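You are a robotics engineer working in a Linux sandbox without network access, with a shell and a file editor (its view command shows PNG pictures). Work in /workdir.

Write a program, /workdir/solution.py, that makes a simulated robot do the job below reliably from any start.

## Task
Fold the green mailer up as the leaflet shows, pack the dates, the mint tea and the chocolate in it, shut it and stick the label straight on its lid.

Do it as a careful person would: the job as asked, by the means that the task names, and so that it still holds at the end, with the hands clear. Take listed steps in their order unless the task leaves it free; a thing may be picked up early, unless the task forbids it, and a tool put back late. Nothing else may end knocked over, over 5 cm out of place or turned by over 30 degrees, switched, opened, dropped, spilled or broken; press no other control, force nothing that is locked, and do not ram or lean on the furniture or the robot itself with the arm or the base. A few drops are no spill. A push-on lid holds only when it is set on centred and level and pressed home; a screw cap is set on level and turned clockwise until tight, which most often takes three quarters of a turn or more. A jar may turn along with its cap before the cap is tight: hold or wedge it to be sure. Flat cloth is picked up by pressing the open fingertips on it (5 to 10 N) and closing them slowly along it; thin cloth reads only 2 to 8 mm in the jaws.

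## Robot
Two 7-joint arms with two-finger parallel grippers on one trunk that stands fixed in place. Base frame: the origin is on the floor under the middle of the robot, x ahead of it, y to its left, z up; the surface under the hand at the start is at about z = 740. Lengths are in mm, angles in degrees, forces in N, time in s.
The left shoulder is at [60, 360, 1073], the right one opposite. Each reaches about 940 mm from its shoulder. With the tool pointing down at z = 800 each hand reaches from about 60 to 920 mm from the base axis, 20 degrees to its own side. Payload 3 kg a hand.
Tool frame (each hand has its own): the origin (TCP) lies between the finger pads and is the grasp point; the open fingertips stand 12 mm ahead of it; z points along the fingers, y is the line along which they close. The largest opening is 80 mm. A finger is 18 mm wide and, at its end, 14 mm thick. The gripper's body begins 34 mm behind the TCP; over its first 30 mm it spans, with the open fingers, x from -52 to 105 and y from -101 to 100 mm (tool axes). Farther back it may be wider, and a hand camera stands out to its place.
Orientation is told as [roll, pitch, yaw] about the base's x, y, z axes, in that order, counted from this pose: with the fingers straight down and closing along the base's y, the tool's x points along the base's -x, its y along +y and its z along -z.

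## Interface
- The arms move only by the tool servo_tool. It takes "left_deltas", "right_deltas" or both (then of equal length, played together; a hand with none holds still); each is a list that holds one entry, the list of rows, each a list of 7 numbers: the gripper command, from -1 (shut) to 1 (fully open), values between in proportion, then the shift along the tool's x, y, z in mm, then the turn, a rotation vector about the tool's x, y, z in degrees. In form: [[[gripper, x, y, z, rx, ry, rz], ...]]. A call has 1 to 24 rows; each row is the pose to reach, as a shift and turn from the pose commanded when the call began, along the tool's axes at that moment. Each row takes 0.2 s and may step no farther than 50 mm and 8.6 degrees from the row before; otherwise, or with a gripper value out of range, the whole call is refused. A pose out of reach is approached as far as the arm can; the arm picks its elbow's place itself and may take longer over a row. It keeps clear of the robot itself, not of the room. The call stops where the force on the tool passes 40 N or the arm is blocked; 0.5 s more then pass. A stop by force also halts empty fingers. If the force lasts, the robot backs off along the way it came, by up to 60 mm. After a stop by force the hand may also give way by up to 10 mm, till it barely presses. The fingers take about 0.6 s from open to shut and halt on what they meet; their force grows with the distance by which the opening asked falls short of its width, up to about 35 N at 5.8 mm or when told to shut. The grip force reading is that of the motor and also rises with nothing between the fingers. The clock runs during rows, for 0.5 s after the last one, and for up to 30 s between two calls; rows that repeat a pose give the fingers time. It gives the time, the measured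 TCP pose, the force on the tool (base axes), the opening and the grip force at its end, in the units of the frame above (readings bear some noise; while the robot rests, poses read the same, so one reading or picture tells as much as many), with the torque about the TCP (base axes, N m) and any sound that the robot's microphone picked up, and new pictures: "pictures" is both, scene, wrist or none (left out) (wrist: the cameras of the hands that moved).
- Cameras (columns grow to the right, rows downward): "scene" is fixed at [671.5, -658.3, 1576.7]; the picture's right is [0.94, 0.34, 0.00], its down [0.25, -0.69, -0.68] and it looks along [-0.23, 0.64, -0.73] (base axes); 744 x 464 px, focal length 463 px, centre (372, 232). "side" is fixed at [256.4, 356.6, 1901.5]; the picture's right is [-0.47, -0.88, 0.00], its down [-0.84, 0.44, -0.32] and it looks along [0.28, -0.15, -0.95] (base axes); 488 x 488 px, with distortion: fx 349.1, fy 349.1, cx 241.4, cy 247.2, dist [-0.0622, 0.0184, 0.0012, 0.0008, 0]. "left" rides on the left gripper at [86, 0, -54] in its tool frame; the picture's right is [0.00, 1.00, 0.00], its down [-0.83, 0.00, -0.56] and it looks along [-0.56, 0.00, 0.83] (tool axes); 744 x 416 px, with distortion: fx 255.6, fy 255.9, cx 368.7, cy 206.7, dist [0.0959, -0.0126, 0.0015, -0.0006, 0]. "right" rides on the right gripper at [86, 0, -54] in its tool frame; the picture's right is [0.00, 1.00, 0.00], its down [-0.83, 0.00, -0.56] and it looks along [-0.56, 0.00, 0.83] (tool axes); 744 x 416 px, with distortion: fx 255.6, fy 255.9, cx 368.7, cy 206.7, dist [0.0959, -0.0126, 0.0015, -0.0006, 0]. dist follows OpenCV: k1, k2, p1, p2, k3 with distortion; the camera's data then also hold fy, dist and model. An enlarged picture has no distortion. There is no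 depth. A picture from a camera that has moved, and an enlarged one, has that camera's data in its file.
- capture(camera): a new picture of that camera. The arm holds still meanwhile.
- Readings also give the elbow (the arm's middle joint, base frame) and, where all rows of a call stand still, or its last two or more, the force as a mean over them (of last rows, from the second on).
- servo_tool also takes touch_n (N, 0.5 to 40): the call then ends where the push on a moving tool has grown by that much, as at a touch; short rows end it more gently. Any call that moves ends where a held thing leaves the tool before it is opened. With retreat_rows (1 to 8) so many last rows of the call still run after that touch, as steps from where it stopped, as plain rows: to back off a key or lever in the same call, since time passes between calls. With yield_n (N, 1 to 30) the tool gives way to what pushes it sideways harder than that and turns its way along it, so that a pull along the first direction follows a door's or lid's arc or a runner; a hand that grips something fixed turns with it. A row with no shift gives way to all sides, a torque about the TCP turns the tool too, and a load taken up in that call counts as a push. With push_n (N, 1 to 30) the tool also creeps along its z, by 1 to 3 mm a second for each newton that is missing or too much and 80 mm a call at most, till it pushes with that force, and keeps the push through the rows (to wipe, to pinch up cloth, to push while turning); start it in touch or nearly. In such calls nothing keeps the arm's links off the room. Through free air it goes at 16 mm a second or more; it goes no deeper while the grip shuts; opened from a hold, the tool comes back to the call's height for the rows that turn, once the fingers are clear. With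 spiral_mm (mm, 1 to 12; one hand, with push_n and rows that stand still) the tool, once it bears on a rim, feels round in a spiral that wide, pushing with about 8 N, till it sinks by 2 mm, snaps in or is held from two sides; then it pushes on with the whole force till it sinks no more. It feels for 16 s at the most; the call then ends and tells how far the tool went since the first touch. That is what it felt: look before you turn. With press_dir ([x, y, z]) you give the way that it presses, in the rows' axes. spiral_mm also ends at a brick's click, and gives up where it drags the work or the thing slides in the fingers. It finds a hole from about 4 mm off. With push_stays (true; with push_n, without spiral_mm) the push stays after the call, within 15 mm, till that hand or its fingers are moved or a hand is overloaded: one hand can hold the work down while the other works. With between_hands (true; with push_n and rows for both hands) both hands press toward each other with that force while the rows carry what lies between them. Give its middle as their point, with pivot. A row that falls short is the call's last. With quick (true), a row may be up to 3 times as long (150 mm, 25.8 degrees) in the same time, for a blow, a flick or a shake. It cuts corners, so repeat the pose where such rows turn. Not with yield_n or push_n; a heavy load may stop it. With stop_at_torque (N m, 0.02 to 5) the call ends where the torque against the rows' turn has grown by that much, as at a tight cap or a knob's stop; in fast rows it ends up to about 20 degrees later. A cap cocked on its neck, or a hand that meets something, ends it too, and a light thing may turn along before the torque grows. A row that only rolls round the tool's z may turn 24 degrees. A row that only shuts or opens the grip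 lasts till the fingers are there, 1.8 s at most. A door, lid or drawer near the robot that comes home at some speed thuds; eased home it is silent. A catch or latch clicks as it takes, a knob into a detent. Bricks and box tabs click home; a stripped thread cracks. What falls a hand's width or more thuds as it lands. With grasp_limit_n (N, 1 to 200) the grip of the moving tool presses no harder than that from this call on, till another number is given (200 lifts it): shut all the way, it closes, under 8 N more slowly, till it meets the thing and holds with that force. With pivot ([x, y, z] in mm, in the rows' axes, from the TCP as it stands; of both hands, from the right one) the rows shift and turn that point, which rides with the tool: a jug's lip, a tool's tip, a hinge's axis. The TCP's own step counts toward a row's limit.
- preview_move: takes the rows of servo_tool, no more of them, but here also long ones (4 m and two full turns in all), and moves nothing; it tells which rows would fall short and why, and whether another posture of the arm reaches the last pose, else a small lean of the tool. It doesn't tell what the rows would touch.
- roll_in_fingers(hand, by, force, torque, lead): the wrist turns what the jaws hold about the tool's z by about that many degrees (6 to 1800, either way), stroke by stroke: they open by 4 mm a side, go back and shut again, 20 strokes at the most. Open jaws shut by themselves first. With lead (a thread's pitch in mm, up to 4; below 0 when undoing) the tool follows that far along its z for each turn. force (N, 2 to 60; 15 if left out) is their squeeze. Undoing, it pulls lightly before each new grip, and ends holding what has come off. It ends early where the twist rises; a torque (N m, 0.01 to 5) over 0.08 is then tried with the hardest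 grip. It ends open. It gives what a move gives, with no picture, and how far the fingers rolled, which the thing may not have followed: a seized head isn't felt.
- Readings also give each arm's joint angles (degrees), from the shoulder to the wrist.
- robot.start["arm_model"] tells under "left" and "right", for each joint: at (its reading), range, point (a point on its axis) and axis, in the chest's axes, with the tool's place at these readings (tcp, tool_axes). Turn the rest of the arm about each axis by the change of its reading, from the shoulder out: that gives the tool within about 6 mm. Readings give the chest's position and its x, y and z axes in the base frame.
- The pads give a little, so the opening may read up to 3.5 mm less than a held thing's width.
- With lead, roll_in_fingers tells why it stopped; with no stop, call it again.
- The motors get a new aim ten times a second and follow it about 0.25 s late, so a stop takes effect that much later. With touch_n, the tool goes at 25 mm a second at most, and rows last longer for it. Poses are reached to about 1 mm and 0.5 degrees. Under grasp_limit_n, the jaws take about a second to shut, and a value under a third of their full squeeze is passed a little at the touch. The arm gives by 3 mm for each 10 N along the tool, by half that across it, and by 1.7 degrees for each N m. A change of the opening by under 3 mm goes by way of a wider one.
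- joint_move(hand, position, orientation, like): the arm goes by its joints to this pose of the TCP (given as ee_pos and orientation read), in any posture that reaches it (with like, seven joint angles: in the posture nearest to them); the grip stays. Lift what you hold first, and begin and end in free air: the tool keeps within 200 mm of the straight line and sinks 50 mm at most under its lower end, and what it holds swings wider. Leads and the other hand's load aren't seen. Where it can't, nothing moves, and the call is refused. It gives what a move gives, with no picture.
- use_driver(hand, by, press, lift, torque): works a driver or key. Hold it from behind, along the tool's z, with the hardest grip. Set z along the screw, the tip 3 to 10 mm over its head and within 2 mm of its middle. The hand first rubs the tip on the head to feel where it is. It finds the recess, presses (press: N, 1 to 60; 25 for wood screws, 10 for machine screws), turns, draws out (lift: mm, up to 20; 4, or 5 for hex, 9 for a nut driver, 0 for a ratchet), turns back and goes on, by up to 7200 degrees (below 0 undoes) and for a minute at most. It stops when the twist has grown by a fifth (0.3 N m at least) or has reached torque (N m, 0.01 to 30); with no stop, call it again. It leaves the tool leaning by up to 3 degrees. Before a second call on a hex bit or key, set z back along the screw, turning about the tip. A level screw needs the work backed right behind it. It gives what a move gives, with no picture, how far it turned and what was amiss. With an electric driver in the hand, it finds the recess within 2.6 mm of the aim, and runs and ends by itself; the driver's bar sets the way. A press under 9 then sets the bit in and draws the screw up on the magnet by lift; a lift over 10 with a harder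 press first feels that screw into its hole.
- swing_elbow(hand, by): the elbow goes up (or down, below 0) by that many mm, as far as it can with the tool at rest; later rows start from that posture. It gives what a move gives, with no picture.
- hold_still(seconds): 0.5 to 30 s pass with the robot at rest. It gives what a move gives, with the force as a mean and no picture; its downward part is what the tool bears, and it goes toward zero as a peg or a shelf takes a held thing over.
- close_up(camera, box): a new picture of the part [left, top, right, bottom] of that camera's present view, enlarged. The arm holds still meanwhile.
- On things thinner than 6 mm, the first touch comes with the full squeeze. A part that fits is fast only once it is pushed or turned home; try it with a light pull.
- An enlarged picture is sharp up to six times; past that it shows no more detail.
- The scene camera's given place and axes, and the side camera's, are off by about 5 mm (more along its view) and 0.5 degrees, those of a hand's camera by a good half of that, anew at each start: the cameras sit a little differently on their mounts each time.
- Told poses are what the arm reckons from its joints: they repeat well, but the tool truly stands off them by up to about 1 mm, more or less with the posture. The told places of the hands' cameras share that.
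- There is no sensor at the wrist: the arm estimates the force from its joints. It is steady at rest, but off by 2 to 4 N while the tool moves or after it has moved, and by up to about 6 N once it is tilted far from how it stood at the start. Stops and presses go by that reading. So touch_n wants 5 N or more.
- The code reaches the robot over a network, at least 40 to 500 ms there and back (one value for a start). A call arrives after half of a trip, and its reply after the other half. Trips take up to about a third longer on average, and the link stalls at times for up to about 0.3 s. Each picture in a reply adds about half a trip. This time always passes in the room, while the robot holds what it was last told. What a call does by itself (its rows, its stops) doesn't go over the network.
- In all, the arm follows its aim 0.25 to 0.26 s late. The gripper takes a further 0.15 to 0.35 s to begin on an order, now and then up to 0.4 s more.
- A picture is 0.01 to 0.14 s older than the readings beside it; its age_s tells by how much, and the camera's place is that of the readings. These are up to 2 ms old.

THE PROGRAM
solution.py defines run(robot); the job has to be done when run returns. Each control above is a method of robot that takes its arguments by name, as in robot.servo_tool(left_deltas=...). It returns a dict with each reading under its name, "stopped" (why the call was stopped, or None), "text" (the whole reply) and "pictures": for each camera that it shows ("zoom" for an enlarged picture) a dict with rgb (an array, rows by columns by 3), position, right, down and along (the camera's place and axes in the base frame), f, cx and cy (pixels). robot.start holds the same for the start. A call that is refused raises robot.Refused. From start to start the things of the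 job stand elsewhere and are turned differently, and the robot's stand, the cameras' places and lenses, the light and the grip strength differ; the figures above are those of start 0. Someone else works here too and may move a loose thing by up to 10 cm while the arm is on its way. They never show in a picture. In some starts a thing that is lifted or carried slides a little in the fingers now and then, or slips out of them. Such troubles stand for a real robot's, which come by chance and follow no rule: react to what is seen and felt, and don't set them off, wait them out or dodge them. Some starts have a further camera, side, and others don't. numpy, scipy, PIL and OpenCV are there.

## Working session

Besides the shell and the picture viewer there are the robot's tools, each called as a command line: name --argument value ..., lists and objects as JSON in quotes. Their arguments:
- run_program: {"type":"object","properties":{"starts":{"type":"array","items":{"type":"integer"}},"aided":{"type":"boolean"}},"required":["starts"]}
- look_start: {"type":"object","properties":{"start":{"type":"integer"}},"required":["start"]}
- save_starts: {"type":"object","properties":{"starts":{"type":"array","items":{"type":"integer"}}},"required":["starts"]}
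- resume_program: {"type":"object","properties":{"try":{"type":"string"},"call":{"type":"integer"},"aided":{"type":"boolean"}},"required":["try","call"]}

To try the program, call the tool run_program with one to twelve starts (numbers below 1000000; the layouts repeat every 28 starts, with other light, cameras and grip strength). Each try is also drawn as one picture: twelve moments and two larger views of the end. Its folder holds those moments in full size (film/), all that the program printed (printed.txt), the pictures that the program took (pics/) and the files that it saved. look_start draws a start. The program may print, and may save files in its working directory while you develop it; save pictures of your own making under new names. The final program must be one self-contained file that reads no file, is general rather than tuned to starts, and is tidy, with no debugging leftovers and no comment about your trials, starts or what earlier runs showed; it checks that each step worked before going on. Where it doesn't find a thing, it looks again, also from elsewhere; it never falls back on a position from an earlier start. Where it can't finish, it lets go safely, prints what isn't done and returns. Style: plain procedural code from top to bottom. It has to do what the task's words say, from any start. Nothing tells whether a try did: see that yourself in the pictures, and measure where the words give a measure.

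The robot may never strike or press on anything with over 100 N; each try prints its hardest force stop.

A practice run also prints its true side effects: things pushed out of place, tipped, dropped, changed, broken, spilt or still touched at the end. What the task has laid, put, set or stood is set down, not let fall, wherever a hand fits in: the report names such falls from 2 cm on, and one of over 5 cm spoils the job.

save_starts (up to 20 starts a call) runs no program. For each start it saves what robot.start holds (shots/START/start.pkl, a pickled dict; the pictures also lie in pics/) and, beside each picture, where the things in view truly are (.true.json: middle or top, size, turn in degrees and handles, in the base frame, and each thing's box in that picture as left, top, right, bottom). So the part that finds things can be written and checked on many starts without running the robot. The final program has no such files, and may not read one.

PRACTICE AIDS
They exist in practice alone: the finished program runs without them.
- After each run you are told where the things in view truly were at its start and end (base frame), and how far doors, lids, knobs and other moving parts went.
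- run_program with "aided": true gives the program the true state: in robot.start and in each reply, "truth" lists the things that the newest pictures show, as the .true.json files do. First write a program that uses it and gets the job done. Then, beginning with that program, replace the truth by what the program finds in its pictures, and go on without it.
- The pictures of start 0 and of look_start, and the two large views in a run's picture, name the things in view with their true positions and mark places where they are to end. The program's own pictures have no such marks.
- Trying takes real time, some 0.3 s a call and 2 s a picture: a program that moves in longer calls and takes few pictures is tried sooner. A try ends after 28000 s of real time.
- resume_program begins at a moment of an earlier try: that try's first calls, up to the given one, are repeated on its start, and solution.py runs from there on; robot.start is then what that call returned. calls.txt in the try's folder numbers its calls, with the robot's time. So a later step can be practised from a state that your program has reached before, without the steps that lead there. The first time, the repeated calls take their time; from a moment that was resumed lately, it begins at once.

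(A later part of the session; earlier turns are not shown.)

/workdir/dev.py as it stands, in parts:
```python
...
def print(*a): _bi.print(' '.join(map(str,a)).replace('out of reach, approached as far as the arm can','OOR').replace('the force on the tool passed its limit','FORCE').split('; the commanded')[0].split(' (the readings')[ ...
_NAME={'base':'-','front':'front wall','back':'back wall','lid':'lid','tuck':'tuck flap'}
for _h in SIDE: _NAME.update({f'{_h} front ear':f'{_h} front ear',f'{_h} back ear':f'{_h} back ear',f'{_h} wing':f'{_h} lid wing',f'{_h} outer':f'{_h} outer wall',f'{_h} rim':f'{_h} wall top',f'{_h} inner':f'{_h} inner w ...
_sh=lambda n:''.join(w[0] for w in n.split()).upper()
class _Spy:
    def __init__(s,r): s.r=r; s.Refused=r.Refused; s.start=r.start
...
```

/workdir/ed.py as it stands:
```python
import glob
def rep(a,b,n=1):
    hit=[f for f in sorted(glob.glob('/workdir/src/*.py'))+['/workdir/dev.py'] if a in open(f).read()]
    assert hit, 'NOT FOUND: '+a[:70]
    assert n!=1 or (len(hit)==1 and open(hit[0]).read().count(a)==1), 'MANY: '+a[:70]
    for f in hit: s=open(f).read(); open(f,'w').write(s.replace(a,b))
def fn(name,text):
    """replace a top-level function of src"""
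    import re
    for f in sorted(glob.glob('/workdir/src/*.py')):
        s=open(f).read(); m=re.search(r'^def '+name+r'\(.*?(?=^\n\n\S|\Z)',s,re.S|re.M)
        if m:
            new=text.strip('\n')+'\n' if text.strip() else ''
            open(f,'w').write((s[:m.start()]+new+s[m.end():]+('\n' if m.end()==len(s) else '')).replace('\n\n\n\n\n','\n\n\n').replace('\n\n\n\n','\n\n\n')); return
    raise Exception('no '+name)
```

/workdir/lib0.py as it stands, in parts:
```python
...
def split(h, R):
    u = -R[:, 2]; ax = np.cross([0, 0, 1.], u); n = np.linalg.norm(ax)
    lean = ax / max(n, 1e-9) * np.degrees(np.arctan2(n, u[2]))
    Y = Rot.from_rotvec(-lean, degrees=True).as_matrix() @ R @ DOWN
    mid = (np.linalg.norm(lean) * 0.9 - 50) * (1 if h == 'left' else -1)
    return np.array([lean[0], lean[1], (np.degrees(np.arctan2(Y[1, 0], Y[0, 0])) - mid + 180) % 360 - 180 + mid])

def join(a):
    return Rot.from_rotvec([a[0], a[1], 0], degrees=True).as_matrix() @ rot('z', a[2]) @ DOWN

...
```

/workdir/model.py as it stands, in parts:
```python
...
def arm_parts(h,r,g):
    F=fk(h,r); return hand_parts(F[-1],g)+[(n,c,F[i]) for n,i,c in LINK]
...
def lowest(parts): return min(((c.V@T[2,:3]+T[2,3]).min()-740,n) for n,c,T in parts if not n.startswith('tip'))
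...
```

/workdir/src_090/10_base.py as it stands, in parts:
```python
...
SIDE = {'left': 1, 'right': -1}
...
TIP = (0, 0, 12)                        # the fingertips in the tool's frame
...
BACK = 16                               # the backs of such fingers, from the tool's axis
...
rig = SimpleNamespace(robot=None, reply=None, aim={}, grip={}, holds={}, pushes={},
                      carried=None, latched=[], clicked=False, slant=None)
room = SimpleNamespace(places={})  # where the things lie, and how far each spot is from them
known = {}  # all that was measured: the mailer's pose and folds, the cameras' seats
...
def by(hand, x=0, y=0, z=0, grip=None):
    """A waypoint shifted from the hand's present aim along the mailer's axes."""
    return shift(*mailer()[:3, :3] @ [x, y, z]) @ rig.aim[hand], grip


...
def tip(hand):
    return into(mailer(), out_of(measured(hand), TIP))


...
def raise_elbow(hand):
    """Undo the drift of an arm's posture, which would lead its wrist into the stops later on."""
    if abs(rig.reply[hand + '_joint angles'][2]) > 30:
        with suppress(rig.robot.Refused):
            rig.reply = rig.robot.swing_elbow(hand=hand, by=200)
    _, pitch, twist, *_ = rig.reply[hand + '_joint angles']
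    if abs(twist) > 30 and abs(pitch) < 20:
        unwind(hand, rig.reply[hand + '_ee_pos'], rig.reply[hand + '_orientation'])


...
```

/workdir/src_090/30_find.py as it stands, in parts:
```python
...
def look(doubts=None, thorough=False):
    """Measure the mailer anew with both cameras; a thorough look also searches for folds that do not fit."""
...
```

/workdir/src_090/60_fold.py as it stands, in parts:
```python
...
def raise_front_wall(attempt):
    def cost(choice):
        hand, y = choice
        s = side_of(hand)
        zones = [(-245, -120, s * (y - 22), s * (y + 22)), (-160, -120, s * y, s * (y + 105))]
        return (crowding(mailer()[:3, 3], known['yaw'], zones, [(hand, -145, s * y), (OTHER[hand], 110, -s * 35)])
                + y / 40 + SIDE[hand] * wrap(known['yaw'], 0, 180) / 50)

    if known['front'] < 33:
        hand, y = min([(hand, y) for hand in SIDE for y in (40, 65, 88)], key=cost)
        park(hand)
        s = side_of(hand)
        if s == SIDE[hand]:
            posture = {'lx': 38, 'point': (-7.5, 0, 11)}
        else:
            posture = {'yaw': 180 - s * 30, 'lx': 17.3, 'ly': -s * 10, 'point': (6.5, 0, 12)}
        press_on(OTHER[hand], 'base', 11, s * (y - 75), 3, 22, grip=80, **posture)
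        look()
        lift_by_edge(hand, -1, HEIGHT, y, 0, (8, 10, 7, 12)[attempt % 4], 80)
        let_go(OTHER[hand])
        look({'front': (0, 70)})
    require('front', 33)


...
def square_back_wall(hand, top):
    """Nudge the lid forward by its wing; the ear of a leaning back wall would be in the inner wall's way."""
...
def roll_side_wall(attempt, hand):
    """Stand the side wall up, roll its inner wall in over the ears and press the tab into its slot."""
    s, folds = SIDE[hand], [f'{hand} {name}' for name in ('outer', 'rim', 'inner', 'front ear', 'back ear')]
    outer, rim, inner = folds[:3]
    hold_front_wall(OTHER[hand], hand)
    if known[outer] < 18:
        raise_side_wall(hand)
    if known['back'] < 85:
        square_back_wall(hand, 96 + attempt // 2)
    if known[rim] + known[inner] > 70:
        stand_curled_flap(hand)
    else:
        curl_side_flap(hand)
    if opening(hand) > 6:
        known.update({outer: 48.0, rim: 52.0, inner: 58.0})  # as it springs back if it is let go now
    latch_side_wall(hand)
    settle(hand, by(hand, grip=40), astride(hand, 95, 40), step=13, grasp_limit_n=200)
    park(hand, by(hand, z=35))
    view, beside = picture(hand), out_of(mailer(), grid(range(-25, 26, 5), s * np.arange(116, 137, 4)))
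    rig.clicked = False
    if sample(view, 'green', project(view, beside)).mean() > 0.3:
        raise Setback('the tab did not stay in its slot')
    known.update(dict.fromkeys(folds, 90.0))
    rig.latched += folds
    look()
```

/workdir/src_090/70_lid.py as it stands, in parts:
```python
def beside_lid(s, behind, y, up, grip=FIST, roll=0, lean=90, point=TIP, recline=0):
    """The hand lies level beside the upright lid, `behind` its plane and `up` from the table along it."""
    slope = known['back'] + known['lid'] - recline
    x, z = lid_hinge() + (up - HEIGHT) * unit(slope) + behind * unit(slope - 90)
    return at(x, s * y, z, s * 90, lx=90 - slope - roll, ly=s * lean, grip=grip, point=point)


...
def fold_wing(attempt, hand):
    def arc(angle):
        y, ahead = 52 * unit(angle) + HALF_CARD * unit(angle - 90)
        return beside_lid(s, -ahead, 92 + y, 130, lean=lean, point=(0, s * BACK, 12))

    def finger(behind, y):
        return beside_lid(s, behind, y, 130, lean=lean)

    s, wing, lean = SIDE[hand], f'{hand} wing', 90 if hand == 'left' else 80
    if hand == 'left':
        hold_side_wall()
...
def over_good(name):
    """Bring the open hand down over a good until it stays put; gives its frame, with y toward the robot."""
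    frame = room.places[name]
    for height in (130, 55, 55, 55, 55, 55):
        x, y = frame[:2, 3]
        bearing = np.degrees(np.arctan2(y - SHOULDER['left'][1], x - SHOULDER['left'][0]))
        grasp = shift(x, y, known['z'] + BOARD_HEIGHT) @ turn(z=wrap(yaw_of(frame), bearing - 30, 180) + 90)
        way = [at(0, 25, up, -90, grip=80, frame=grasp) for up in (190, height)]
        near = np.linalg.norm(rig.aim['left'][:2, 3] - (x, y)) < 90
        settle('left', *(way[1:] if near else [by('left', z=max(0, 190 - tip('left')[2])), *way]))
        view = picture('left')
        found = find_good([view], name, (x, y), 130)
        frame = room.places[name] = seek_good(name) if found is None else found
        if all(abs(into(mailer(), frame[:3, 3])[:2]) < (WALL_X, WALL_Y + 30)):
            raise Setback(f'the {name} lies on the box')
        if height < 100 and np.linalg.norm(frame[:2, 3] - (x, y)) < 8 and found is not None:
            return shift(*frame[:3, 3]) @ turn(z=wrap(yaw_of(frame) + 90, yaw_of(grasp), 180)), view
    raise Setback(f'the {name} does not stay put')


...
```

View /workdir/pics/a.png

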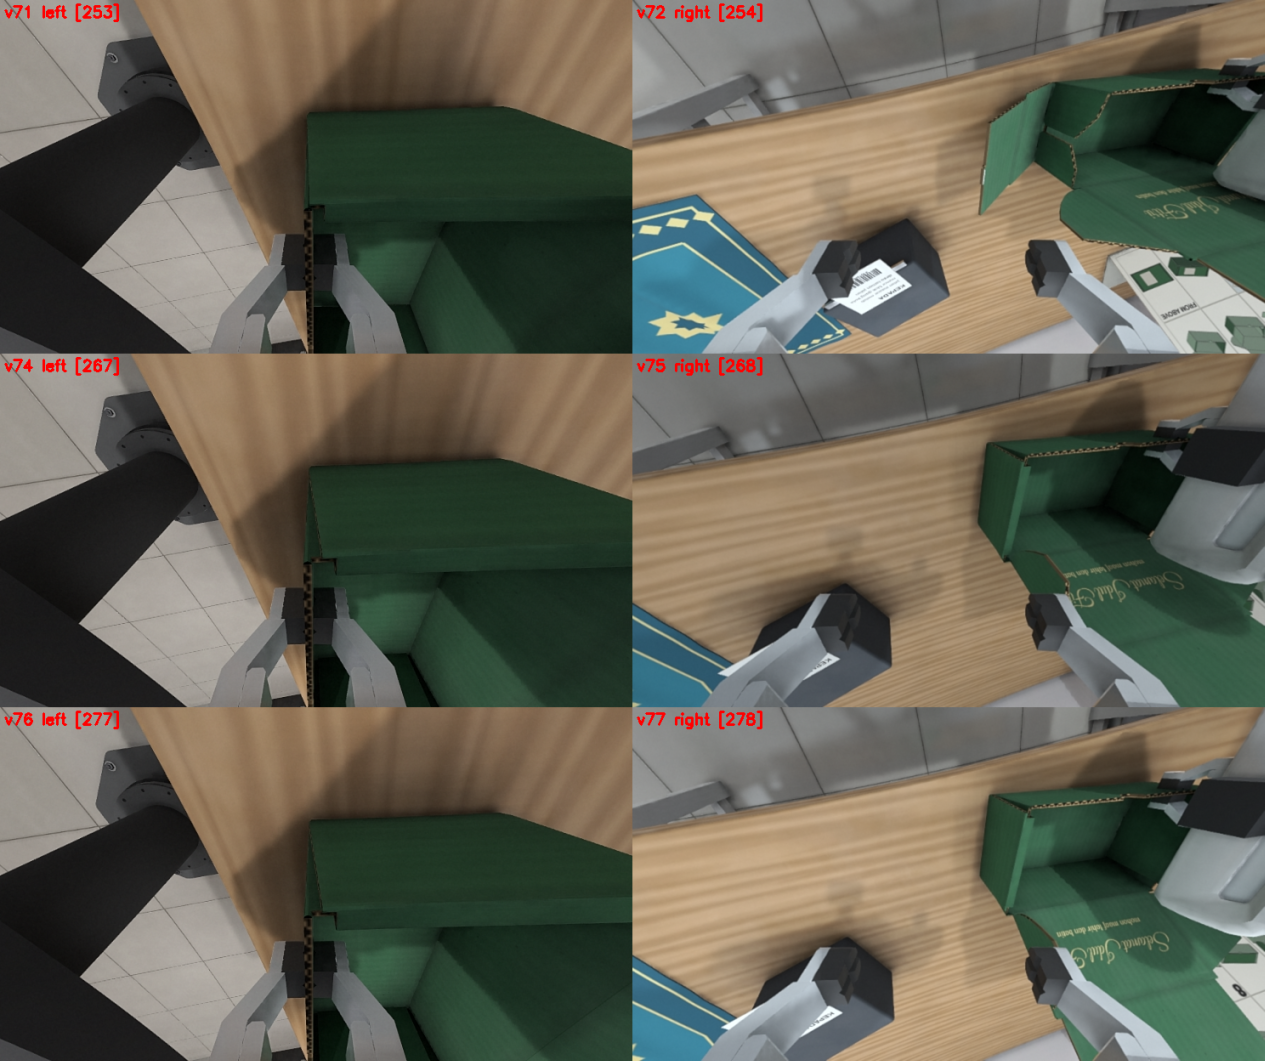

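```bash
cd /workdir && sed -n '/^#7/,/^#11/p' runs/090_start624510/log.txt | cut -c1-170; grep -H -E "^Setback|FORCE" runs/090*/log.txt | grep -v 624510 | sed 's/runs.090_start//; s/.log.txt//' | cut -c1-190; for d in runs/0{72,73,75,77,80}*; do n=$(grep -c square_back $d/trace.jsonl); [ $n -gt 4 ] && echo $d $n; done
```

```text
#7 [129] t=278 folding the left ears
  [132] v45 q.98(355) (484,1,-3) err(-0.9,-0.5,0.2)
  [140] v47 q.88(204) (484,2,-3) err(0.0,-0.4,0.2)
  [150] v49 q.85(83 B) (487,1,-3) err(1.4,-1.1,-0.2)
  [157] v51 q.88(129 B) (487,1,-3) err(1.2,-0.5,-0.2) LFE=86/86 LBE=88/88
  T B=79 LFE=86 LBE=88
#8 [158] t=341 rolling the left wall in
  [172] v53 q.89(202 LFE) (486,2,-3) err(0.2,-1.6,0.2) B=78/78 LO=36 LI=3/1
  [178] v55 q.89(208 LFE) (486,3,-2) err(0.2,-1.8,-0.5) B=89/88
  heard[186] ['latch_side_wall:1175'] click
  [192] v58 q.91(166) (488,4,-3) err(0.1,-2.0,-0.6)
  T B=87 LFE=89 LO=90 LR=90 LI=90 RBE=-10
#9 [193] t=425 changing hands
  [201] v60 q.97(345) (479,5,-1) err(0.2,-1.4,-0.4)
  T F=82 B=83
#10 [202] t=439 folding the right ears
  [206] v62 q.88(248) (481,5,-2) err(1.6,-1.3,-0.5)
  [216] v64 q.99(243) (482,51,-10) err(-0.1,-0.6,0.3)
  [226] v66 q.97(121) (484,52,-9) err(-0.4,-0.2,-0.1)
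  [233] v68 q.98(172) (484,52,-9) err(0.4,-0.0,-0.2) RFE=87 RBE=87/86
  T F=86 RFE=147 RBE=86
#11 [234] t=510 rolling the right wall in
192325:Setback in packing the chocolate: stopped in row 11 (left hand): the held thing left the tool
429739:Setback in packing the mint tea: stopped in row 17 (left hand): the arm was blocked (forearm on something outside)
429739:Setback in packing the chocolate: stopped in row 7 (left hand): the held thing left the tool
556662:  ![25] ['raise_front_wall:967', 'lift_by_edge:942'] stopped in row 12 (right hand): FORCE at 40 N
556662:Setback in raising the front wall: stopped in row 12 (right hand): FORCE at 40 N
556662:  ![46] ['raise_front_wall:967', 'lift_by_edge:942'] stopped in row 2 (right hand): FORCE at 40 N
556662:Setback in raising the front wall: stopped in row 2 (right hand): FORCE at 40 N
707167:  ![25] ['raise_front_wall:967', 'lift_by_edge:941'] stopped in row 12 (left hand): FORCE at 40 N
707167:Setback in raising the front wall: stopped in row 12 (left hand): FORCE at 40 N
734496:  ![26] ['raise_front_wall:967', 'lift_by_edge:941'] stopped in row 11 (right hand): FORCE at 40 N
734496:Setback in raising the front wall: stopped in row 11 (right hand): FORCE at 40 N
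734496:Setback in packing the chocolate: stopped in row 11 (left hand): the held thing left the tool
884090:  ![24] ['raise_front_wall:967', 'lift_by_edge:941'] stopped in row 12 (left hand): FORCE at 40 N
884090:Setback in raising the front wall: stopped in row 12 (left hand): FORCE at 40 N
884090:  ![45] ['raise_front_wall:967', 'lift_by_edge:942'] stopped in row 2 (left hand): FORCE at 40 N
884090:Setback in raising the front wall: stopped in row 2 (left hand): FORCE at 40 N
884090:Setback in packing the dates: stopped in row 8 (left hand): the held thing left the tool
952156:  ![56] ['raise_back_wall:976', 'press_on:808', 'bear_down:235'] stopped in row 2 (left hand): FORCE at 40 N
952156:Setback in raising the back wall: stopped in row 2 (left hand): FORCE at 40 N
runs/072_start12 12
runs/073_start1 8
runs/073_start10 8
runs/073_start16 8
runs/073_start17 12
runs/075_start47 28
runs/075_start49 8
runs/075_start52 28
runs/080_start455264 10
runs/080_start672825 8
```

```bash
cd /workdir && sed -n '/^#18/,/^#19/p' runs/090_start429739/log.txt | cut -c1-200; python3 - <<'E'
import json
for l in open('/workdir/runs/090_start429739/trace.jsonl'):
    r=json.loads(l)
    if r.get('stopped') and 'blocked' in r['stopped']:
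        print(prev['n'],prev['where'],prev['left_ee_pos'],prev['left_orientation'],prev['left_joint angles'])
        print(r['n'],r['where'],r['left_ee_pos'],r['left_orientation'],r['left_joint angles'],r['left_elbow'],r['left_contact_force'],r['known'],r['stopped'])
    prev=r
E
cat x/hold.py
```

```text
#18 [357] t=770 packing the mint tea
  ![358] ['pack:1419', 'take_good:1345', 'over_good:1319'] stopped in row 17 (left hand): the arm was blocked (forearm on something outside)
Setback in packing the mint tea: stopped in row 17 (left hand): the arm was blocked (forearm on something outside)
  ![364] ['clear_away:1722', 'clear_away:1618', 'let_go:789', 'park:770', 'raise_elbow:257'] ['left hand OOR: row 1']
  [369] v96 q.97(458) (474,-52,-0) err(-0.1,-0.9,-0.3) RI=90/85
  [372] v98 q.97(362) (474,-52,-0) err(-0.3,-1.3,-0.2) RI=90/85
  [378] v100 q.97(324) (474,-52,-0) err(-0.2,-1.4,-0.2) RI=90/85
  mint tea v101 NONE [520.0, 364.0, 757.0]
  ![387] ['pack:1419', 'take_good:1355', 'feel:226'] stopped in row 14 (left hand): the force on the tool changed by as much as was asked
  [393] v105 q.88(174) (475,-52,-0) err(0.8,-0.8,-0.2) RI=90/85
#19 [400] t=852 packing the chocolate
355 ['pack:1429', 'set_right:1390', 'look_into_box:1374'] [471.0, -10.3, 921.8] [0.1, 21.9, -90.3] [163.7, -57.0, -101.3, 107.9, -63.0, 92.9, -6.7]
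358 ['pack:1419', 'take_good:1345', 'over_good:1319'] [491.7, 266.9, 947.9] [4.7, -0.1, 2.4] [97.5, -46.9, -81.7, 141.4, -57.8, 65.9, 56.8] [169.9, 569.9, 1297.8] [-1.0, -1.0, -0.3] {'x': 474.9, 'y': -51.0, 'z': 739.7, 'yaw': -0.5} stopped in row 17 (left hand): the arm was blocked (forearm on something outside); the commanded pose is now the measured one
import sys,json,glob,numpy as np
from scipy.spatial.transform import Rotation as R
for d in sorted(glob.glob('/workdir/runs/'+sys.argv[1])):
    T=[json.loads(l) for l in open(d+'/trace.jsonl')]; o=[]
    for i,t in enumerate(T[:-1]):
        w=' '.join(t['where'])
        if 'hold_side_wall' in w and 'press_on' in t['where'][-1]:
            j=i
            while 'keep_pushing' in ' '.join(T[j+1]['where']): j+=1
            def p(t,k):
                M=R.from_euler('xyz',t['right_orientation'],degrees=True).as_matrix()@np.diag([-1,1,-1]); q=np.array(t['right_ee_pos'])+M@[-8.8,0,9.5]-[k['x'],k['y'],k['z']]
                return R.from_euler('z',-k['yaw'],degrees=True).apply(q)[1:].round(1).tolist()
            o.append(f"s{t['step']} {p(t,t['known'])}>{p(T[j],t['known'])}>{p(T[j],T[j+1]['known'])[0]} Fy{T[j]['right_contact_force'][1]:.0f}")
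    print(d.split('/')[-1],*o,sep=' | ')
```

View /workdir/runs/090_start429739/film.png

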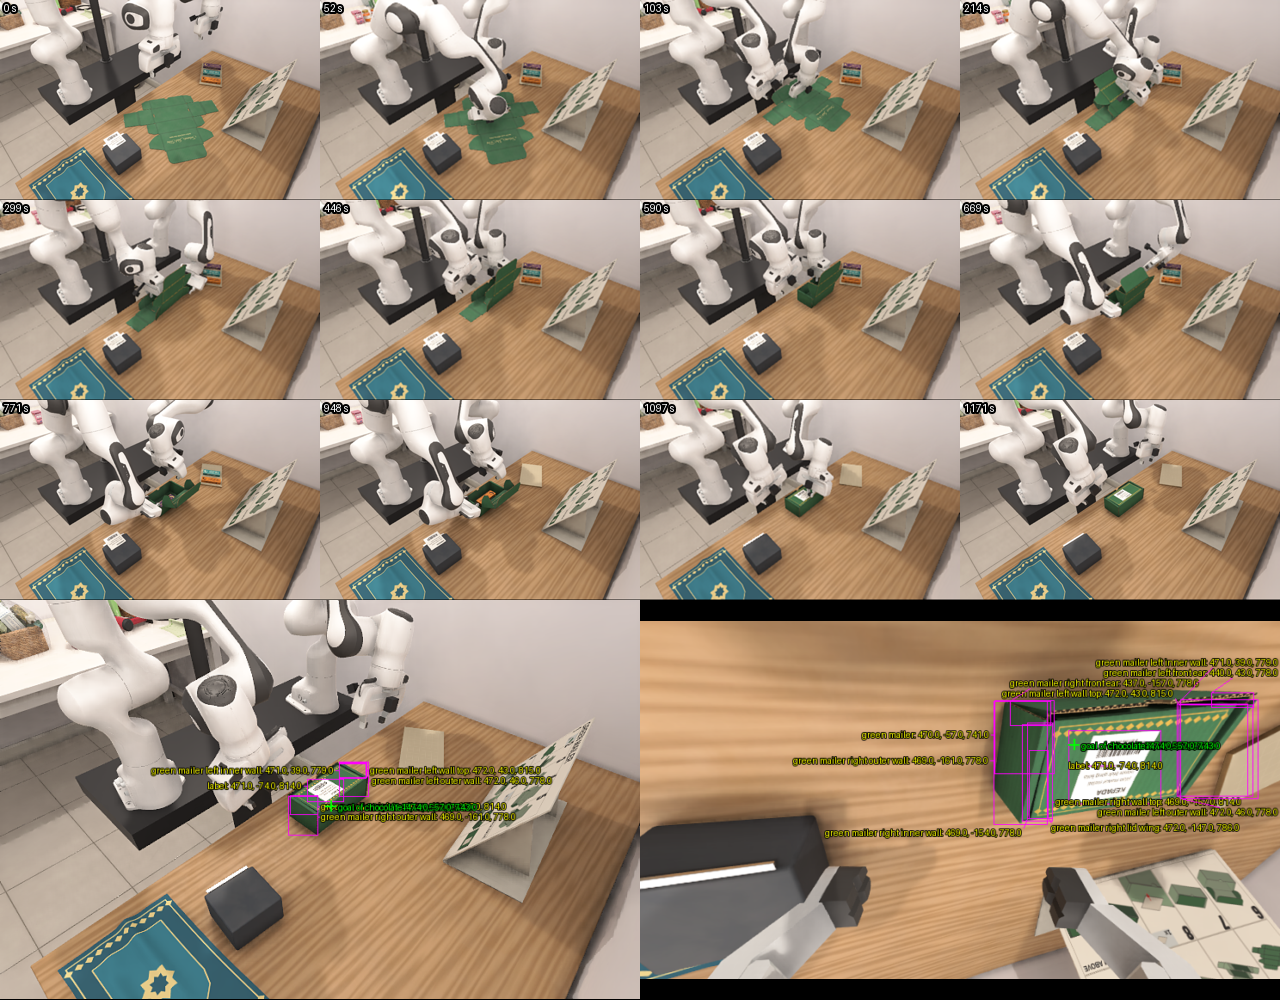

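```bash
cd /workdir && cat > x/elbow.py <<'E'
import sys,json,glob,numpy as np
for d in sorted(glob.glob('/workdir/runs/'+sys.argv[1])):
    T=[json.loads(l) for l in open(d+'/trace.jsonl')]; o=[]
    for h,s in (('left',1),('right',-1)):
        m={}
        for t in T: m[t['step']]=max(m.get(t['step'],0),s*t[h+'_elbow'][1])
        o.append(h[0]+' '+' '.join(f'{k}:{v:.0f}' for k,v in m.items() if v>int(sys.argv[2])))
    print(d.split('start')[-1],*o,sep=' | ')
E
python3 x/elbow.py '090*' 490; python3 - <<'E'
import json
for l in open('/workdir/runs/090_start429739/trace.jsonl'):
    r=json.loads(l)
    if 318<r['n']<366 and (r['n']%2==0 or 'elbow' in r['where'][-1] or 'park' in r['where'][-1]): print(r['n'],r['where'][-1],[round(v) for v in r['left_joint angles']],[round(v) for v in r['left_elbow']])
E
```

```text
192325 | l  | r 
226096 | l  | r 5:578
429739 | l 18:580 | r 
541780 | l 18:509 19:558 20:525 | r 
556662 | l  | r 
618693 | l  | r 
624510 | l  | r 
707167 | l  | r 
734496 | l  | r 
884090 | l 17:517 | r 
938697 | l  | r 
952156 | l  | r 5:552
320 fold_wing:1236 [-7, 32, 22, 132, 98, 76, 26] [295, 359, 1299]
322 fold_wing:1239 [-4, 36, 23, 126, 99, 73, 28] [310, 348, 1283]
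324 fold_wing:1241 [-12, 30, 18, 136, 91, 80, 26] [285, 382, 1309]
325 park:769 [-2, -5, 29, 150, 32, 31, 0] [107, 322, 1394]
330 open_lid:1278 [-6, 30, 24, 138, 102, 76, -71] [284, 351, 1311]
332 open_lid:1279 [-6, 44, 22, 112, 92, 72, 36] [335, 358, 1250]
334 open_lid:1281 [-13, 28, 21, 130, 91, 79, -7] [279, 382, 1314]
335 park:769 [0, -5, 26, 150, 32, 31, -1] [108, 323, 1394]
344 feel:226 [30, 30, -42, 159, -40, -21, 64] [269, 303, 1318]
346 take_good:1363 [41, -12, -59, 163, -58, 16, 67] [88, 429, 1391]
348 approach:796 [158, -39, -115, 122, -48, 51, -18] [299, 375, 1295]
352 pack:1424 [160, -58, -118, 119, -71, 53, -6] [357, 393, 1206]
354 pack:1428 [154, -54, -110, 121, -64, 57, -9] [338, 407, 1237]
358 over_good:1319 [98, -47, -82, 141, -58, 66, 57] [170, 570, 1298]
362 let_go:788 [103, -46, -83, 140, -58, 67, 51] [190, 554, 1302]
363 park:769 [107, -54, -89, 146, -60, 48, 63] [215, 580, 1258]
364 raise_elbow:257 [87, -8, -63, 151, 14, 28, 12] [133, 373, 1391]
```

```bash
cd /workdir && python3 - <<'E'
import json,glob,cv2,numpy as np
ims=[]
for i in range(28):
    f=[p for p in glob.glob(f'shots/{i}/pics/*scene*.png')][0]
    im=cv2.resize(cv2.imread(f),(248,155),interpolation=cv2.INTER_AREA); cv2.putText(im,str(i),(4,16),0,.55,(0,0,255),2); ims.append(im)
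ims+= [ims[0]*0]*2
cv2.imwrite('pics/a.png',np.vstack([np.hstack(ims[i:i+5]) for i in range(0,30,5)]))
for run,h,st,lim in (('541780','left',(18,19,20),470),('226096','right',(5,),400),('884090','left',(17,),470)):
  for l in open(f'/workdir/runs/090_start{run}/trace.jsonl'):
    r=json.loads(l)
    if r['step'] in st and abs(r[h+'_elbow'][1])>lim: print(run,r['n'],r['where'][-1],[round(v) for v in r[h+'_joint angles'][:4]],[round(v) for v in r[h+'_elbow']],[round(v) for v in r[h+'_ee_pos']])
E
```

```text
541780 364 over_good:1319 [-61, 23, 42, 141] [195, 493, 1339] [515, 478, 816]
541780 366 take_good:1354 [-57, 26, 32, 144] [207, 505, 1326] [500, 481, 785]
541780 367 feel:226 [-51, 29, 25, 142] [225, 509, 1312] [499, 481, 762]
541780 368 take_good:1360 [-51, 29, 25, 142] [225, 506, 1314] [501, 481, 765]
541780 381 over_good:1319 [-82, 20, 57, 134] [150, 498, 1355] [526, 564, 889]
541780 383 over_good:1319 [-72, 30, 44, 133] [180, 541, 1317] [526, 563, 816]
541780 385 take_good:1354 [-70, 32, 39, 134] [187, 550, 1307] [508, 565, 786]
541780 386 feel:226 [-66, 35, 35, 133] [199, 558, 1292] [508, 566, 762]
541780 387 take_good:1360 [-66, 35, 35, 133] [199, 556, 1294] [508, 566, 765]
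541780 388 take_good:1363 [-84, 17, 58, 138] [144, 486, 1363] [508, 565, 886]
541780 402 park:769 [-104, 34, 111, 163] [99, 525, 1352] [404, 220, 922]
226096 101 park:769 [-99, 44, 100, 157] [109, -578, 1311] [432, -254, 921]
226096 102 raise_elbow:257 [-135, 15, 146, 160] [81, -404, 1396] [433, -253, 922]
884090 361 pack:1420 [83, -23, -86, 153] [127, 488, 1366] [463, 338, 886]
884090 366 let_go:788 [78, -34, -60, 147] [100, 517, 1357] [455, 242, 997]
884090 367 park:769 [62, -26, -67, 157] [75, 494, 1371] [441, 325, 922]
```

View /workdir/pics/a.png

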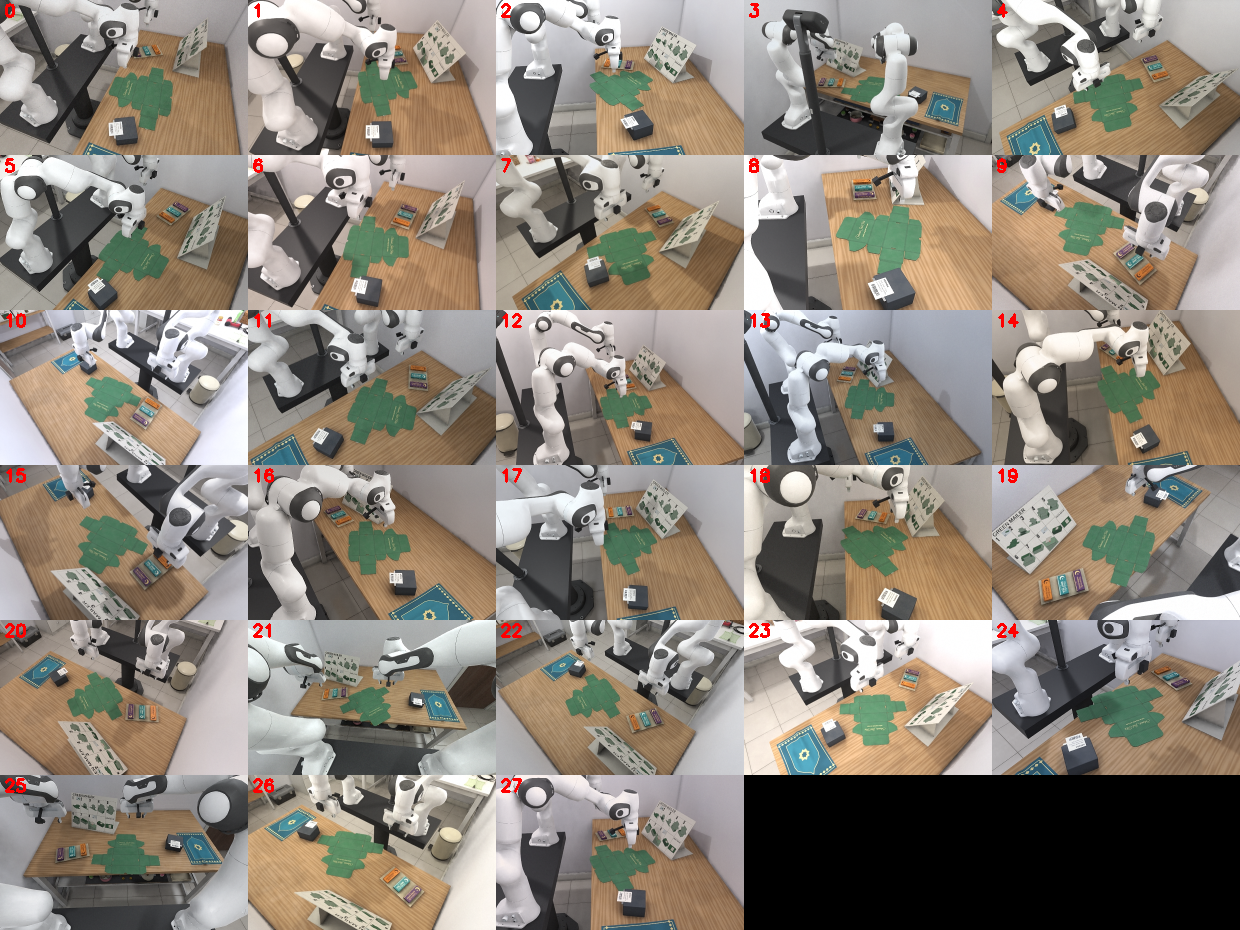

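```bash
cd /workdir && cat > x/fwhold.py <<'E'
import sys,json,glob,numpy as np
from scipy.spatial.transform import Rotation as R
for d in sorted(sum([glob.glob('/workdir/runs/'+a) for a in sys.argv[1:]],[])):
    T=[json.loads(l) for l in open(d+'/trace.jsonl')]; T=[t for t in T if t['step']==1]; o=[]
    for i,t in enumerate(T[:-3]):
        if 'bear_down' in t['where'][-1] and 'lift_by_edge' in T[i+1]['where'][-1]:
            h='left' if t['left_ee_pos'][2]<t['right_ee_pos'][2] else 'right'; w='right' if h=='left' else 'left'
            M=R.from_euler('z',-t['known']['yaw'],degrees=True); j=i
            while 'bear_down' in T[j]['where'][-1]: j-=1
            F=lambda t,h: M.apply(t[h+'_contact_force']).round().astype(int).tolist()
            s=f"{h[0]}{'' if abs(t['known']['yaw'])<90 else '*'} r{np.hypot(t[h+'_ee_pos'][0]-60,abs(t[h+'_ee_pos'][1]-(360 if h=='left' else -360))):.0f} z0={F(T[j],h)[2]} {F(T[i+1],h)}"
            for u in T[i+2:i+4]:
                s+=f">{F(u,h)}w{F(u,w)[0]}"
                if u['stopped']: s+=' STOP'+u['stopped'].split('(')[1][0]; break
            o.append(s.replace(', ',','))
    print(d.split('start')[-1],*o,sep=' | ')
E
python3 x/fwhold.py '090*' '080*'
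```

```text
102614 | r r597 z0=1 [-4,-4,20]>[2,-2,0]w0 STOPr | r r604 z0=2 [-4,-7,22]>[2,-3,19]w-15>[4,-1,18]w-9
406553 | r* r703 z0=1 [6,2,23]>[8,1,24]w-15>[6,2,25]w-5
455264 | r r601 z0=1 [-5,-5,24]>[1,-3,6]w0 STOPr | r r607 z0=2 [-6,-7,23]>[2,-3,17]w-18>[4,-2,17]w-8
48429 | l r529 z0=1 [-5,3,20]>[-1,2,17]w-13>[3,1,15]w-5
500976 | r* r685 z0=0 [5,0,19]>[0,0,-1]w0 STOPr | r* r670 z0=2 [7,4,21]>[8,3,23]w-15>[8,3,23]w-2
672825 | r r595 z0=0 [-2,-8,23]>[-1,-6,19]w-12>[0,-3,1]w1 STOPr | r r601 z0=0 [-4,-9,23]>[-1,-5,21]w-17>[1,-5,20]w-3
680047 | l r560 z0=2 [-3,5,23]>[-2,7,23]w-13>[0,5,24]w-5
690412 | r r590 z0=0 [-5,-3,22]>[1,2,1]w-3 STOPr | r r593 z0=-1 [-4,-2,16]>[0,0,14]w-18>[3,-2,13]w-9
706207 | l r584 z0=1 [-5,5,22]>[-3,2,22]w-13>[1,2,19]w-7
725677 | l r460 z0=-1 [-5,4,21]>[-3,4,19]w-18>[1,0,-1]w-2 STOPl | l r465 z0=-1 [-5,4,21]>[-2,3,21]w-19>[1,-2,0]w-2 STOPl | l r469 z0=0 [-4,3,22]>[0,-1,2]w-2 STOPl | l r473 z0=0 [-5,4,23]>[-2,2,20]w-22>[5,0,17]w-7
739159 | l r590 z0=-1 [-5,6,22]>[-3,4,19]w-14>[1,3,17]w-4
774961 | l r501 z0=2 [-5,3,23]>[0,1,21]w-8>[2,0,20]w-5
192325 | r* r701 z0=0 [5,0,22]>[7,0,24]w-15>[7,0,22]w-5
226096 | r r448 z0=2 [-3,-6,25]>[-2,-5,25]w-16>[3,-4,23]w-4
429739 | r r535 z0=0 [-6,-6,22]>[-2,-5,20]w-12>[0,-3,20]w-7
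541780 | l* r635 z0=0 [5,1,22]>[6,1,23]w-12>[5,1,22]w-4
556662 | r r597 z0=3 [-5,-5,23]>[-1,-2,21]w-15>[2,0,3]w-1 STOPr | r r603 z0=3 [-5,-5,22]>[-1,-5,21]w-13>[2,1,3]w-1 STOPr | r r610 z0=3 [-2,-3,24]>[-2,-2,22]w-12>[0,-2,23]w-4
618693 | l r502 z0=-1 [-7,4,22]>[-1,2,20]w-7>[0,2,18]w-4
624510 | l r530 z0=1 [-4,7,21]>[-3,4,19]w-12>[2,2,17]w-8
707167 | l r569 z0=-1 [-5,6,20]>[0,0,-1]w-1 STOPl | l r574 z0=0 [-5,5,21]>[-1,2,17]w-18>[3,1,16]w-11
734496 | r* r685 z0=-1 [4,6,19]>[2,2,1]w0 STOPr | r* r669 z0=-1 [7,3,20]>[9,3,21]w-14>[8,2,20]w-4
884090 | l r458 z0=1 [-5,5,23]>[1,0,4]w0 STOPl | l r462 z0=2 [-5,5,24]>[-1,4,21]w-16>[0,1,5]w-1 STOPl | l r466 z0=2 [-4,5,23]>[-4,5,22]w-11>[-1,3,21]w-5
938697 | r r533 z0=1 [-6,-3,21]>[0,-1,18]w-9>[0,-1,18]w-6
952156 | r r591 z0=0 [-5,-2,20]>[0,-1,18]w-17>[4,2,15]w-8
```

```bash
cd /workdir && for r in 073_start1 073_start10 073_start16 075_start49 080_start672825 080_start455264 090_start618693; do echo $r; sed -n '/rolling the right wall in$/,/changing hands/p' runs/$r/log.txt | grep -E " B=|Setback" | sed 's/.*err([^)]*)//' | cut -c1-70 | head -7 | tr '\n' ';'; echo; done; grep -n "FOLDS" src/20_vision.py | head; sed -n '/^FOLDS/,+3p' src/20_vision.py
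```

```text
073_start1
 B=89/87 RO=34 RI=5/1;Setback in rolling the right wall in: stopped in row 17 (left hand): F;Setback in rolling the right wall in: stopped in row 2 (left hand): FO; tilt1 B=91/90; B=91/82 LI=90/96 RW=6/53;  T B=82 LR=83 LI=96 RW=53 RR=80 RI=99;
073_start10
 B=89/88 RO=36 RI=4/1;Setback in rolling the right wall in: FORCED; tilt1 B=88/90 L=6/1;  T B=83 RW=93;
073_start16
 B=84/83 RO=36 RI=5/1; tilt1 B=91/88;  T B=83 RFE=89 RBE=89 RO=90 RR=88 RI=91;
075_start49
 B=88/86 LI=90/100 RO=35 RI=5/1;  T B=83 L=1 RW=96;
080_start672825
 B=89/87 RO=34 RI=6/1;  T B=83 L=-5 LR=88 RW=95;
080_start455264
 B=83/82 LI=90/94 RO=34 RI=5/1; tilt2 B=93/90 LI=90/95;  T B=90 RFE=89 RBE=90 RO=90 RR=90 RI=89;  T B=83 RW=94;
090_start618693
 B=89/87 RO=34 RI=5/1;  T B=83 RW=96;
63:FOLDS = {name: (-45 if 'ear' in name else -9, 111) for name in PANELS if name != 'base'} | {'lid': (-81, 96)}
FOLDS = {name: (-45 if 'ear' in name else -9, 111) for name in PANELS if name != 'base'} | {'lid': (-81, 96)}
BOX = make_sheet({name: panel[3] for name, panel in PANELS.items()}, HALF_CARD, 6)
BOX.poses, BOX.colour = panel_poses, 'green'
FRINGE = 0.25  # pixels of a border that the colour masks lose
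```

```bash
cd /workdir && python3 - <<'E'
import json,numpy as np,sys
sys.path.insert(0,'.')
import model
for l in open('runs/090_start624510/trace.jsonl'):
    r=json.loads(l)
    if r['n'] in(270,299,322,343):
        print(r['n'],r['right_ee_pos'],r['right_orientation'],r['right_contact_force'],r['right_ft_torque'],r['right_joint angles'],model.lowest(model.arm_parts('right',r['right_joint angles'],2)))
E
grep -n "def \|^[A-Z_]* *=" model.py | head -30
```

```text
270 [531.9, -115.2, 874.5] [17.5, 79.6, -82.3] [-0.4, -1.4, -4.3] [0.28, -0.26, -0.16] [-1.4, 25.2, 10.2, 135.2, 102.3, 70.7, 15.6] (np.float64(90.4876924663505), 'blk')
299 [570.1, -164.2, 857.7] [-63.5, 66.4, -162.1] [-0.4, -0.9, -4.7] [0.26, -0.21, -0.11] [-17.8, 33.2, 19.9, 126.6, 87.4, 68.3, 43.6] (np.float64(70.51884406610168), 'body')
322 [569.3, -161.6, 858.8] [-63.4, 64.5, -162.5] [-1.6, 1.4, -0.3] [0.14, -0.3, -0.1] [11.1, 31.0, -9.4, 127.2, 96.6, 80.4, 46.1] (np.float64(70.06488086348054), 'body')
343 [571.2, -160.6, 858.9] [-62.8, 64.2, -162.2] [-2.5, 0.1, -3.3] [0.07, -0.12, -0.38] [6.7, 30.6, -4.5, 127.0, 95.6, 77.7, 46.3] (np.float64(70.86692736355928), 'body')
4:def rot(a,d): return Rot.from_euler(a,d,degrees=True).as_matrix()
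5:def H(R=np.eye(3),p=(0,0,0)):
7:DH=[(0,333,0),(0,0,-90),(0,316,90),(82.5,0,90),(-82.5,384,-90),(0,0,90),(88,0,90)]
8:PRE=[H(rot('x',al))@H(p=(a,0,d)) for a,d,al in DH]
9:SG={'right':np.array([1,1,1,-1,1,-1,1.]),'left':np.array([-1,1,-1,-1,-1,-1,-1.])}
10:OFF=np.array([0,0,0,0,0,180,0.])
11:RANGE=np.array([[-164,164],[-99,99],[-164,164],[6,174],[-164,164],[-33,179],[-209,119.]])
12:TOOL=H(rot('z',180),(0,0,207))
13:def fk(h,r):
19:REST=np.array([0,0,0,130,0,50,0.])
20:def ik(h,r,p,R,it=25):
32:def boxp(x,y,z): return np.array([[a,b,c] for a in x for b in y for c in z],float)
33:def cyl(c,ax,r,l0,l1,n=14):
39:    def __init__(s,V,step=8):
47:def dist(a,Ta,b,Tb,far=60):
56:Z=np.zeros(3)
57:FING=np.vstack([boxp((-6.5,6.5),(0,15),(12,)),boxp((-8.8,8.8),(0,15),(9.5,-6))])
59:CAM=boxp((-13,13),(-13,13),(-26,0))@rot('y',-34).T+[86,0,-54]+[0,0,-3]
60:HAND=dict(body=Cv(np.vstack([boxp((-16,16),(-97,97),(-34,)),boxp((-20,20),(-101,101),(-42,)),boxp((-21,21),(-100,100),(-100,)),boxp((-31,31),(-15,15),(-92,-100))]),6),
64:FP=[Cv(FING,3),Cv(FING*[1,-1,1],3),Cv(FING2,3),Cv(FING2*[1,-1,1],3)]
65:LINK=[('l4',3,Cv(np.vstack([cyl(Z,2,55,-55,105),cyl(np.array([-82.5,0,0]),1,55,40,124)]),14)),
69:def hand_parts(T,g):
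71:def arm_parts(h,r,g):
73:def pairs(A,B,lim,far=60):
76:def slab(poly): return Cv(np.array([[x,y,z] for x,y in poly for z in (0,3)]),4)
77:def rect(x0,x1,y0,y1): return [(x0,y0),(x1,y0),(x1,y1),(x0,y1)]
78:PAN={'B':(None,None,None,slab(rect(-51.3,51.3,-103,103))),
91:def box_parts(T,A):
98:def lowest(parts): return min(((c.V@T[2,:3]+T[2,3]).min()-740,n) for n,c,T in parts if not n.startswith('tip'))
99:def draw(parts,c,az,el,size=420,span=520):
```

```bash
cd /workdir && cat > /tmp/e.py <<'E'
exec(open('/workdir/ed.py').read())
rep("square_back_wall(hand, 96 + attempt // 2)","square_back_wall(hand, (92 if rig.latched else 96) + attempt // 2)")
rep('''    rig.latched += folds
    look()
''','''    rig.latched += folds
    look({'back': (75, 93), f'{hand} wing': (-9, 99)})
''')
rep('''        return beside_lid(s, -ahead, 92 + y, 130, lean=lean, point=(0, s * BACK, 12))

    def finger(behind, y):
        return beside_lid(s, behind, y, 130, lean=lean)

    s, wing, lean = SIDE[hand], f'{hand} wing', 90 if hand == 'left' else 80
''','''        return finger(-ahead, 92 + y, (0, s * BACK, 12))

    def finger(behind, y, point=TIP):
        roll = max(0, 82 - known['back'] - known['lid'])  # keeps the hand's body level above the table
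        return beside_lid(s, behind, y, 130, roll=roll, lean=90 if hand == 'left' else 80, point=point)

    s, wing = SIDE[hand], f'{hand} wing'
''')
rep('''    if abs(twist) > 30 and abs(pitch) < 20:
''','''    if abs(twist) > 30 and abs(pitch) < 20 and np.linalg.norm(tip(hand)[:2]) > 150:
''')
rep('''    frame = room.places[name]
    for height in (130, 55, 55, 55, 55, 55):
''','''    frame = room.places[name]
    raise_elbow('left')
    for height in (130, 55, 55, 55, 55, 55):
''')
rep('''[by('left', z=max(0, 190 - tip('left')[2])), *way]))
''','''[by('left', z=max(0, 190 - tip('left')[2])), *way]))
        if height > 100:
            raise_elbow('left')
''')
rep("3, 22, grip=80, **posture)","3, 19, grip=80, **posture)")
rep("(8, 10, 7, 12)[attempt % 4]","(7, 8, 6, 10)[attempt % 4]")
rep('''"""Undo the drift of an arm's posture, which would lead its wrist into the stops later on."""''','''"""Undo the drift of an arm's posture, which would swing its elbow out and lead its wrist into the stops."""''')
E
python3 /tmp/e.py; cat ld.py | head -30; ls x; sed -n 1,30p x/moved.py
```

```text
import pickle,glob,time,sys,json
for f in sorted(glob.glob('/workdir/src/*.py')): exec(compile(open(f).read(),f,'exec'))
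from PIL import Image
def records(run):
    f=open(glob.glob(f'/workdir/runs/{run}')[0]+'/views.pkl','rb'); o=[]
    while True:
        try: o.append(pickle.load(f))
        except Exception: return o
def mkview(d):
    v=make_view(d['hand'],{**d['shot'],'rgb':cv2.imdecode(d['shot']['rgb'],1)},d['hands']); v.truth=d['truth']; v.known=d['known']; v.n=d['n']; return v
def views(run,ids=None): return [mkview(d) for k,i,d in records(run) if k=='view' and (ids is None or i in ids)]
def draw(view,values=None,sheet=BOX,k=1,colour=None):
    im=view.shot['rgb'] if colour is None else np.uint8(np.dstack([view.colours[colour]*255]*3))
    im=cv2.resize(im,None,fx=k,fy=k,interpolation=cv2.INTER_CUBIC)
    if values:
        f=match(sheet,view,values,2)
        for p,s in zip(f.pixels,f.strength): cv2.circle(im,tuple(((p+.5)*k*16).astype(int)-8),20,(255,255,0) if s else (255,0,0),-1,cv2.LINE_AA,4)
    return im
def tile(ims,cols=2,scale=1,out='/workdir/pics/a.png'):
    ims=list(ims); ims+=[ims[0]*0]*(-len(ims)%cols)
    im=np.vstack([np.hstack(ims[i:i+cols]) for i in range(0,len(ims),cols)])
    Image.fromarray(cv2.resize(im,None,fx=scale,fy=scale,interpolation=cv2.INTER_AREA)).save(out)
NAME={'front':'front wall','back':'back wall','lid':'lid','tuck':'tuck flap'}
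for _h in SIDE: NAME.update({f'{_h} front ear':f'{_h} front ear',f'{_h} back ear':f'{_h} back ear',f'{_h} wing':f'{_h} lid wing',f'{_h} outer':f'{_h} outer wall',f'{_h} rim':f'{_h} wall top',f'{_h} inner':f'{_h} inner wall'})
def true_values(values,T):
    v=dict(values); m=T.get('green mailer')
    if m: v.update(x=m['centre'][0],y=m['centre'][1],yaw=wrap(m['yaw']+90))
    v.update({n:T['green mailer '+k]['now'] for n,k in NAME.items() if 'green mailer '+k in T}); return v
def crop(view,values,size=(620,400),colour=None):
    """overlay, cropped round the mailer"""
a.py
a1.py
a2.py
col.pkl
col.py
drop.py
e.py
edge.py
elbow.py
feeder.py
force.py
fwhold.py
hold.py
jump.py
kink.py
lab.py
latch.py
lb1.py
lb2.py
lb3.py
lbik.py
lbik2.py
lidset.py
moved.py
p.py
p68.py
slipv.py
slow.py
t1.py
tf1.py
import sys,glob,pickle,json,numpy as np,re
for d in sorted(glob.glob('/workdir/runs/'+sys.argv[1])):
    S={int(re.findall(r'state(\d+)',f)[0]):pickle.load(open(f,'rb')) for f in glob.glob(d+'/state*.pkl')}
    T=[json.loads(l) for l in open(d+'/trace.jsonl')]; o=[]
    if 1 not in S: continue
    P=S[1]['room']['places']
    for k,n in zip((17,18,19),('dates','mint tea','chocolate')):
        g=[t for t in T if t['step']==k and t['where'] and 'feel' in t['where'][-1]]
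        if g: o.append(f"{n[0]}:{np.linalg.norm(np.array(g[0]['left_ee_pos'][:2])-P[n][:2,3])-44:.0f}")
    if 23 in S: o.append(f"lab:{np.linalg.norm(S[23]['room']['places']['label'][:2,3]-P['label'][:2,3]):.0f}")
    f=open(d+'/views.pkl','rb')
    while 1:
        try: k,i,x=pickle.load(f)
        except EOFError: break
        if k=='look':
            e=np.hypot(x['before']['x']-x['after']['x'],x['before']['y']-x['after']['y'])
            if e>14: o.append(f"s{x['step']}v{i}:{e:.0f}")
    print(d.split('/')[-1],*o)
```

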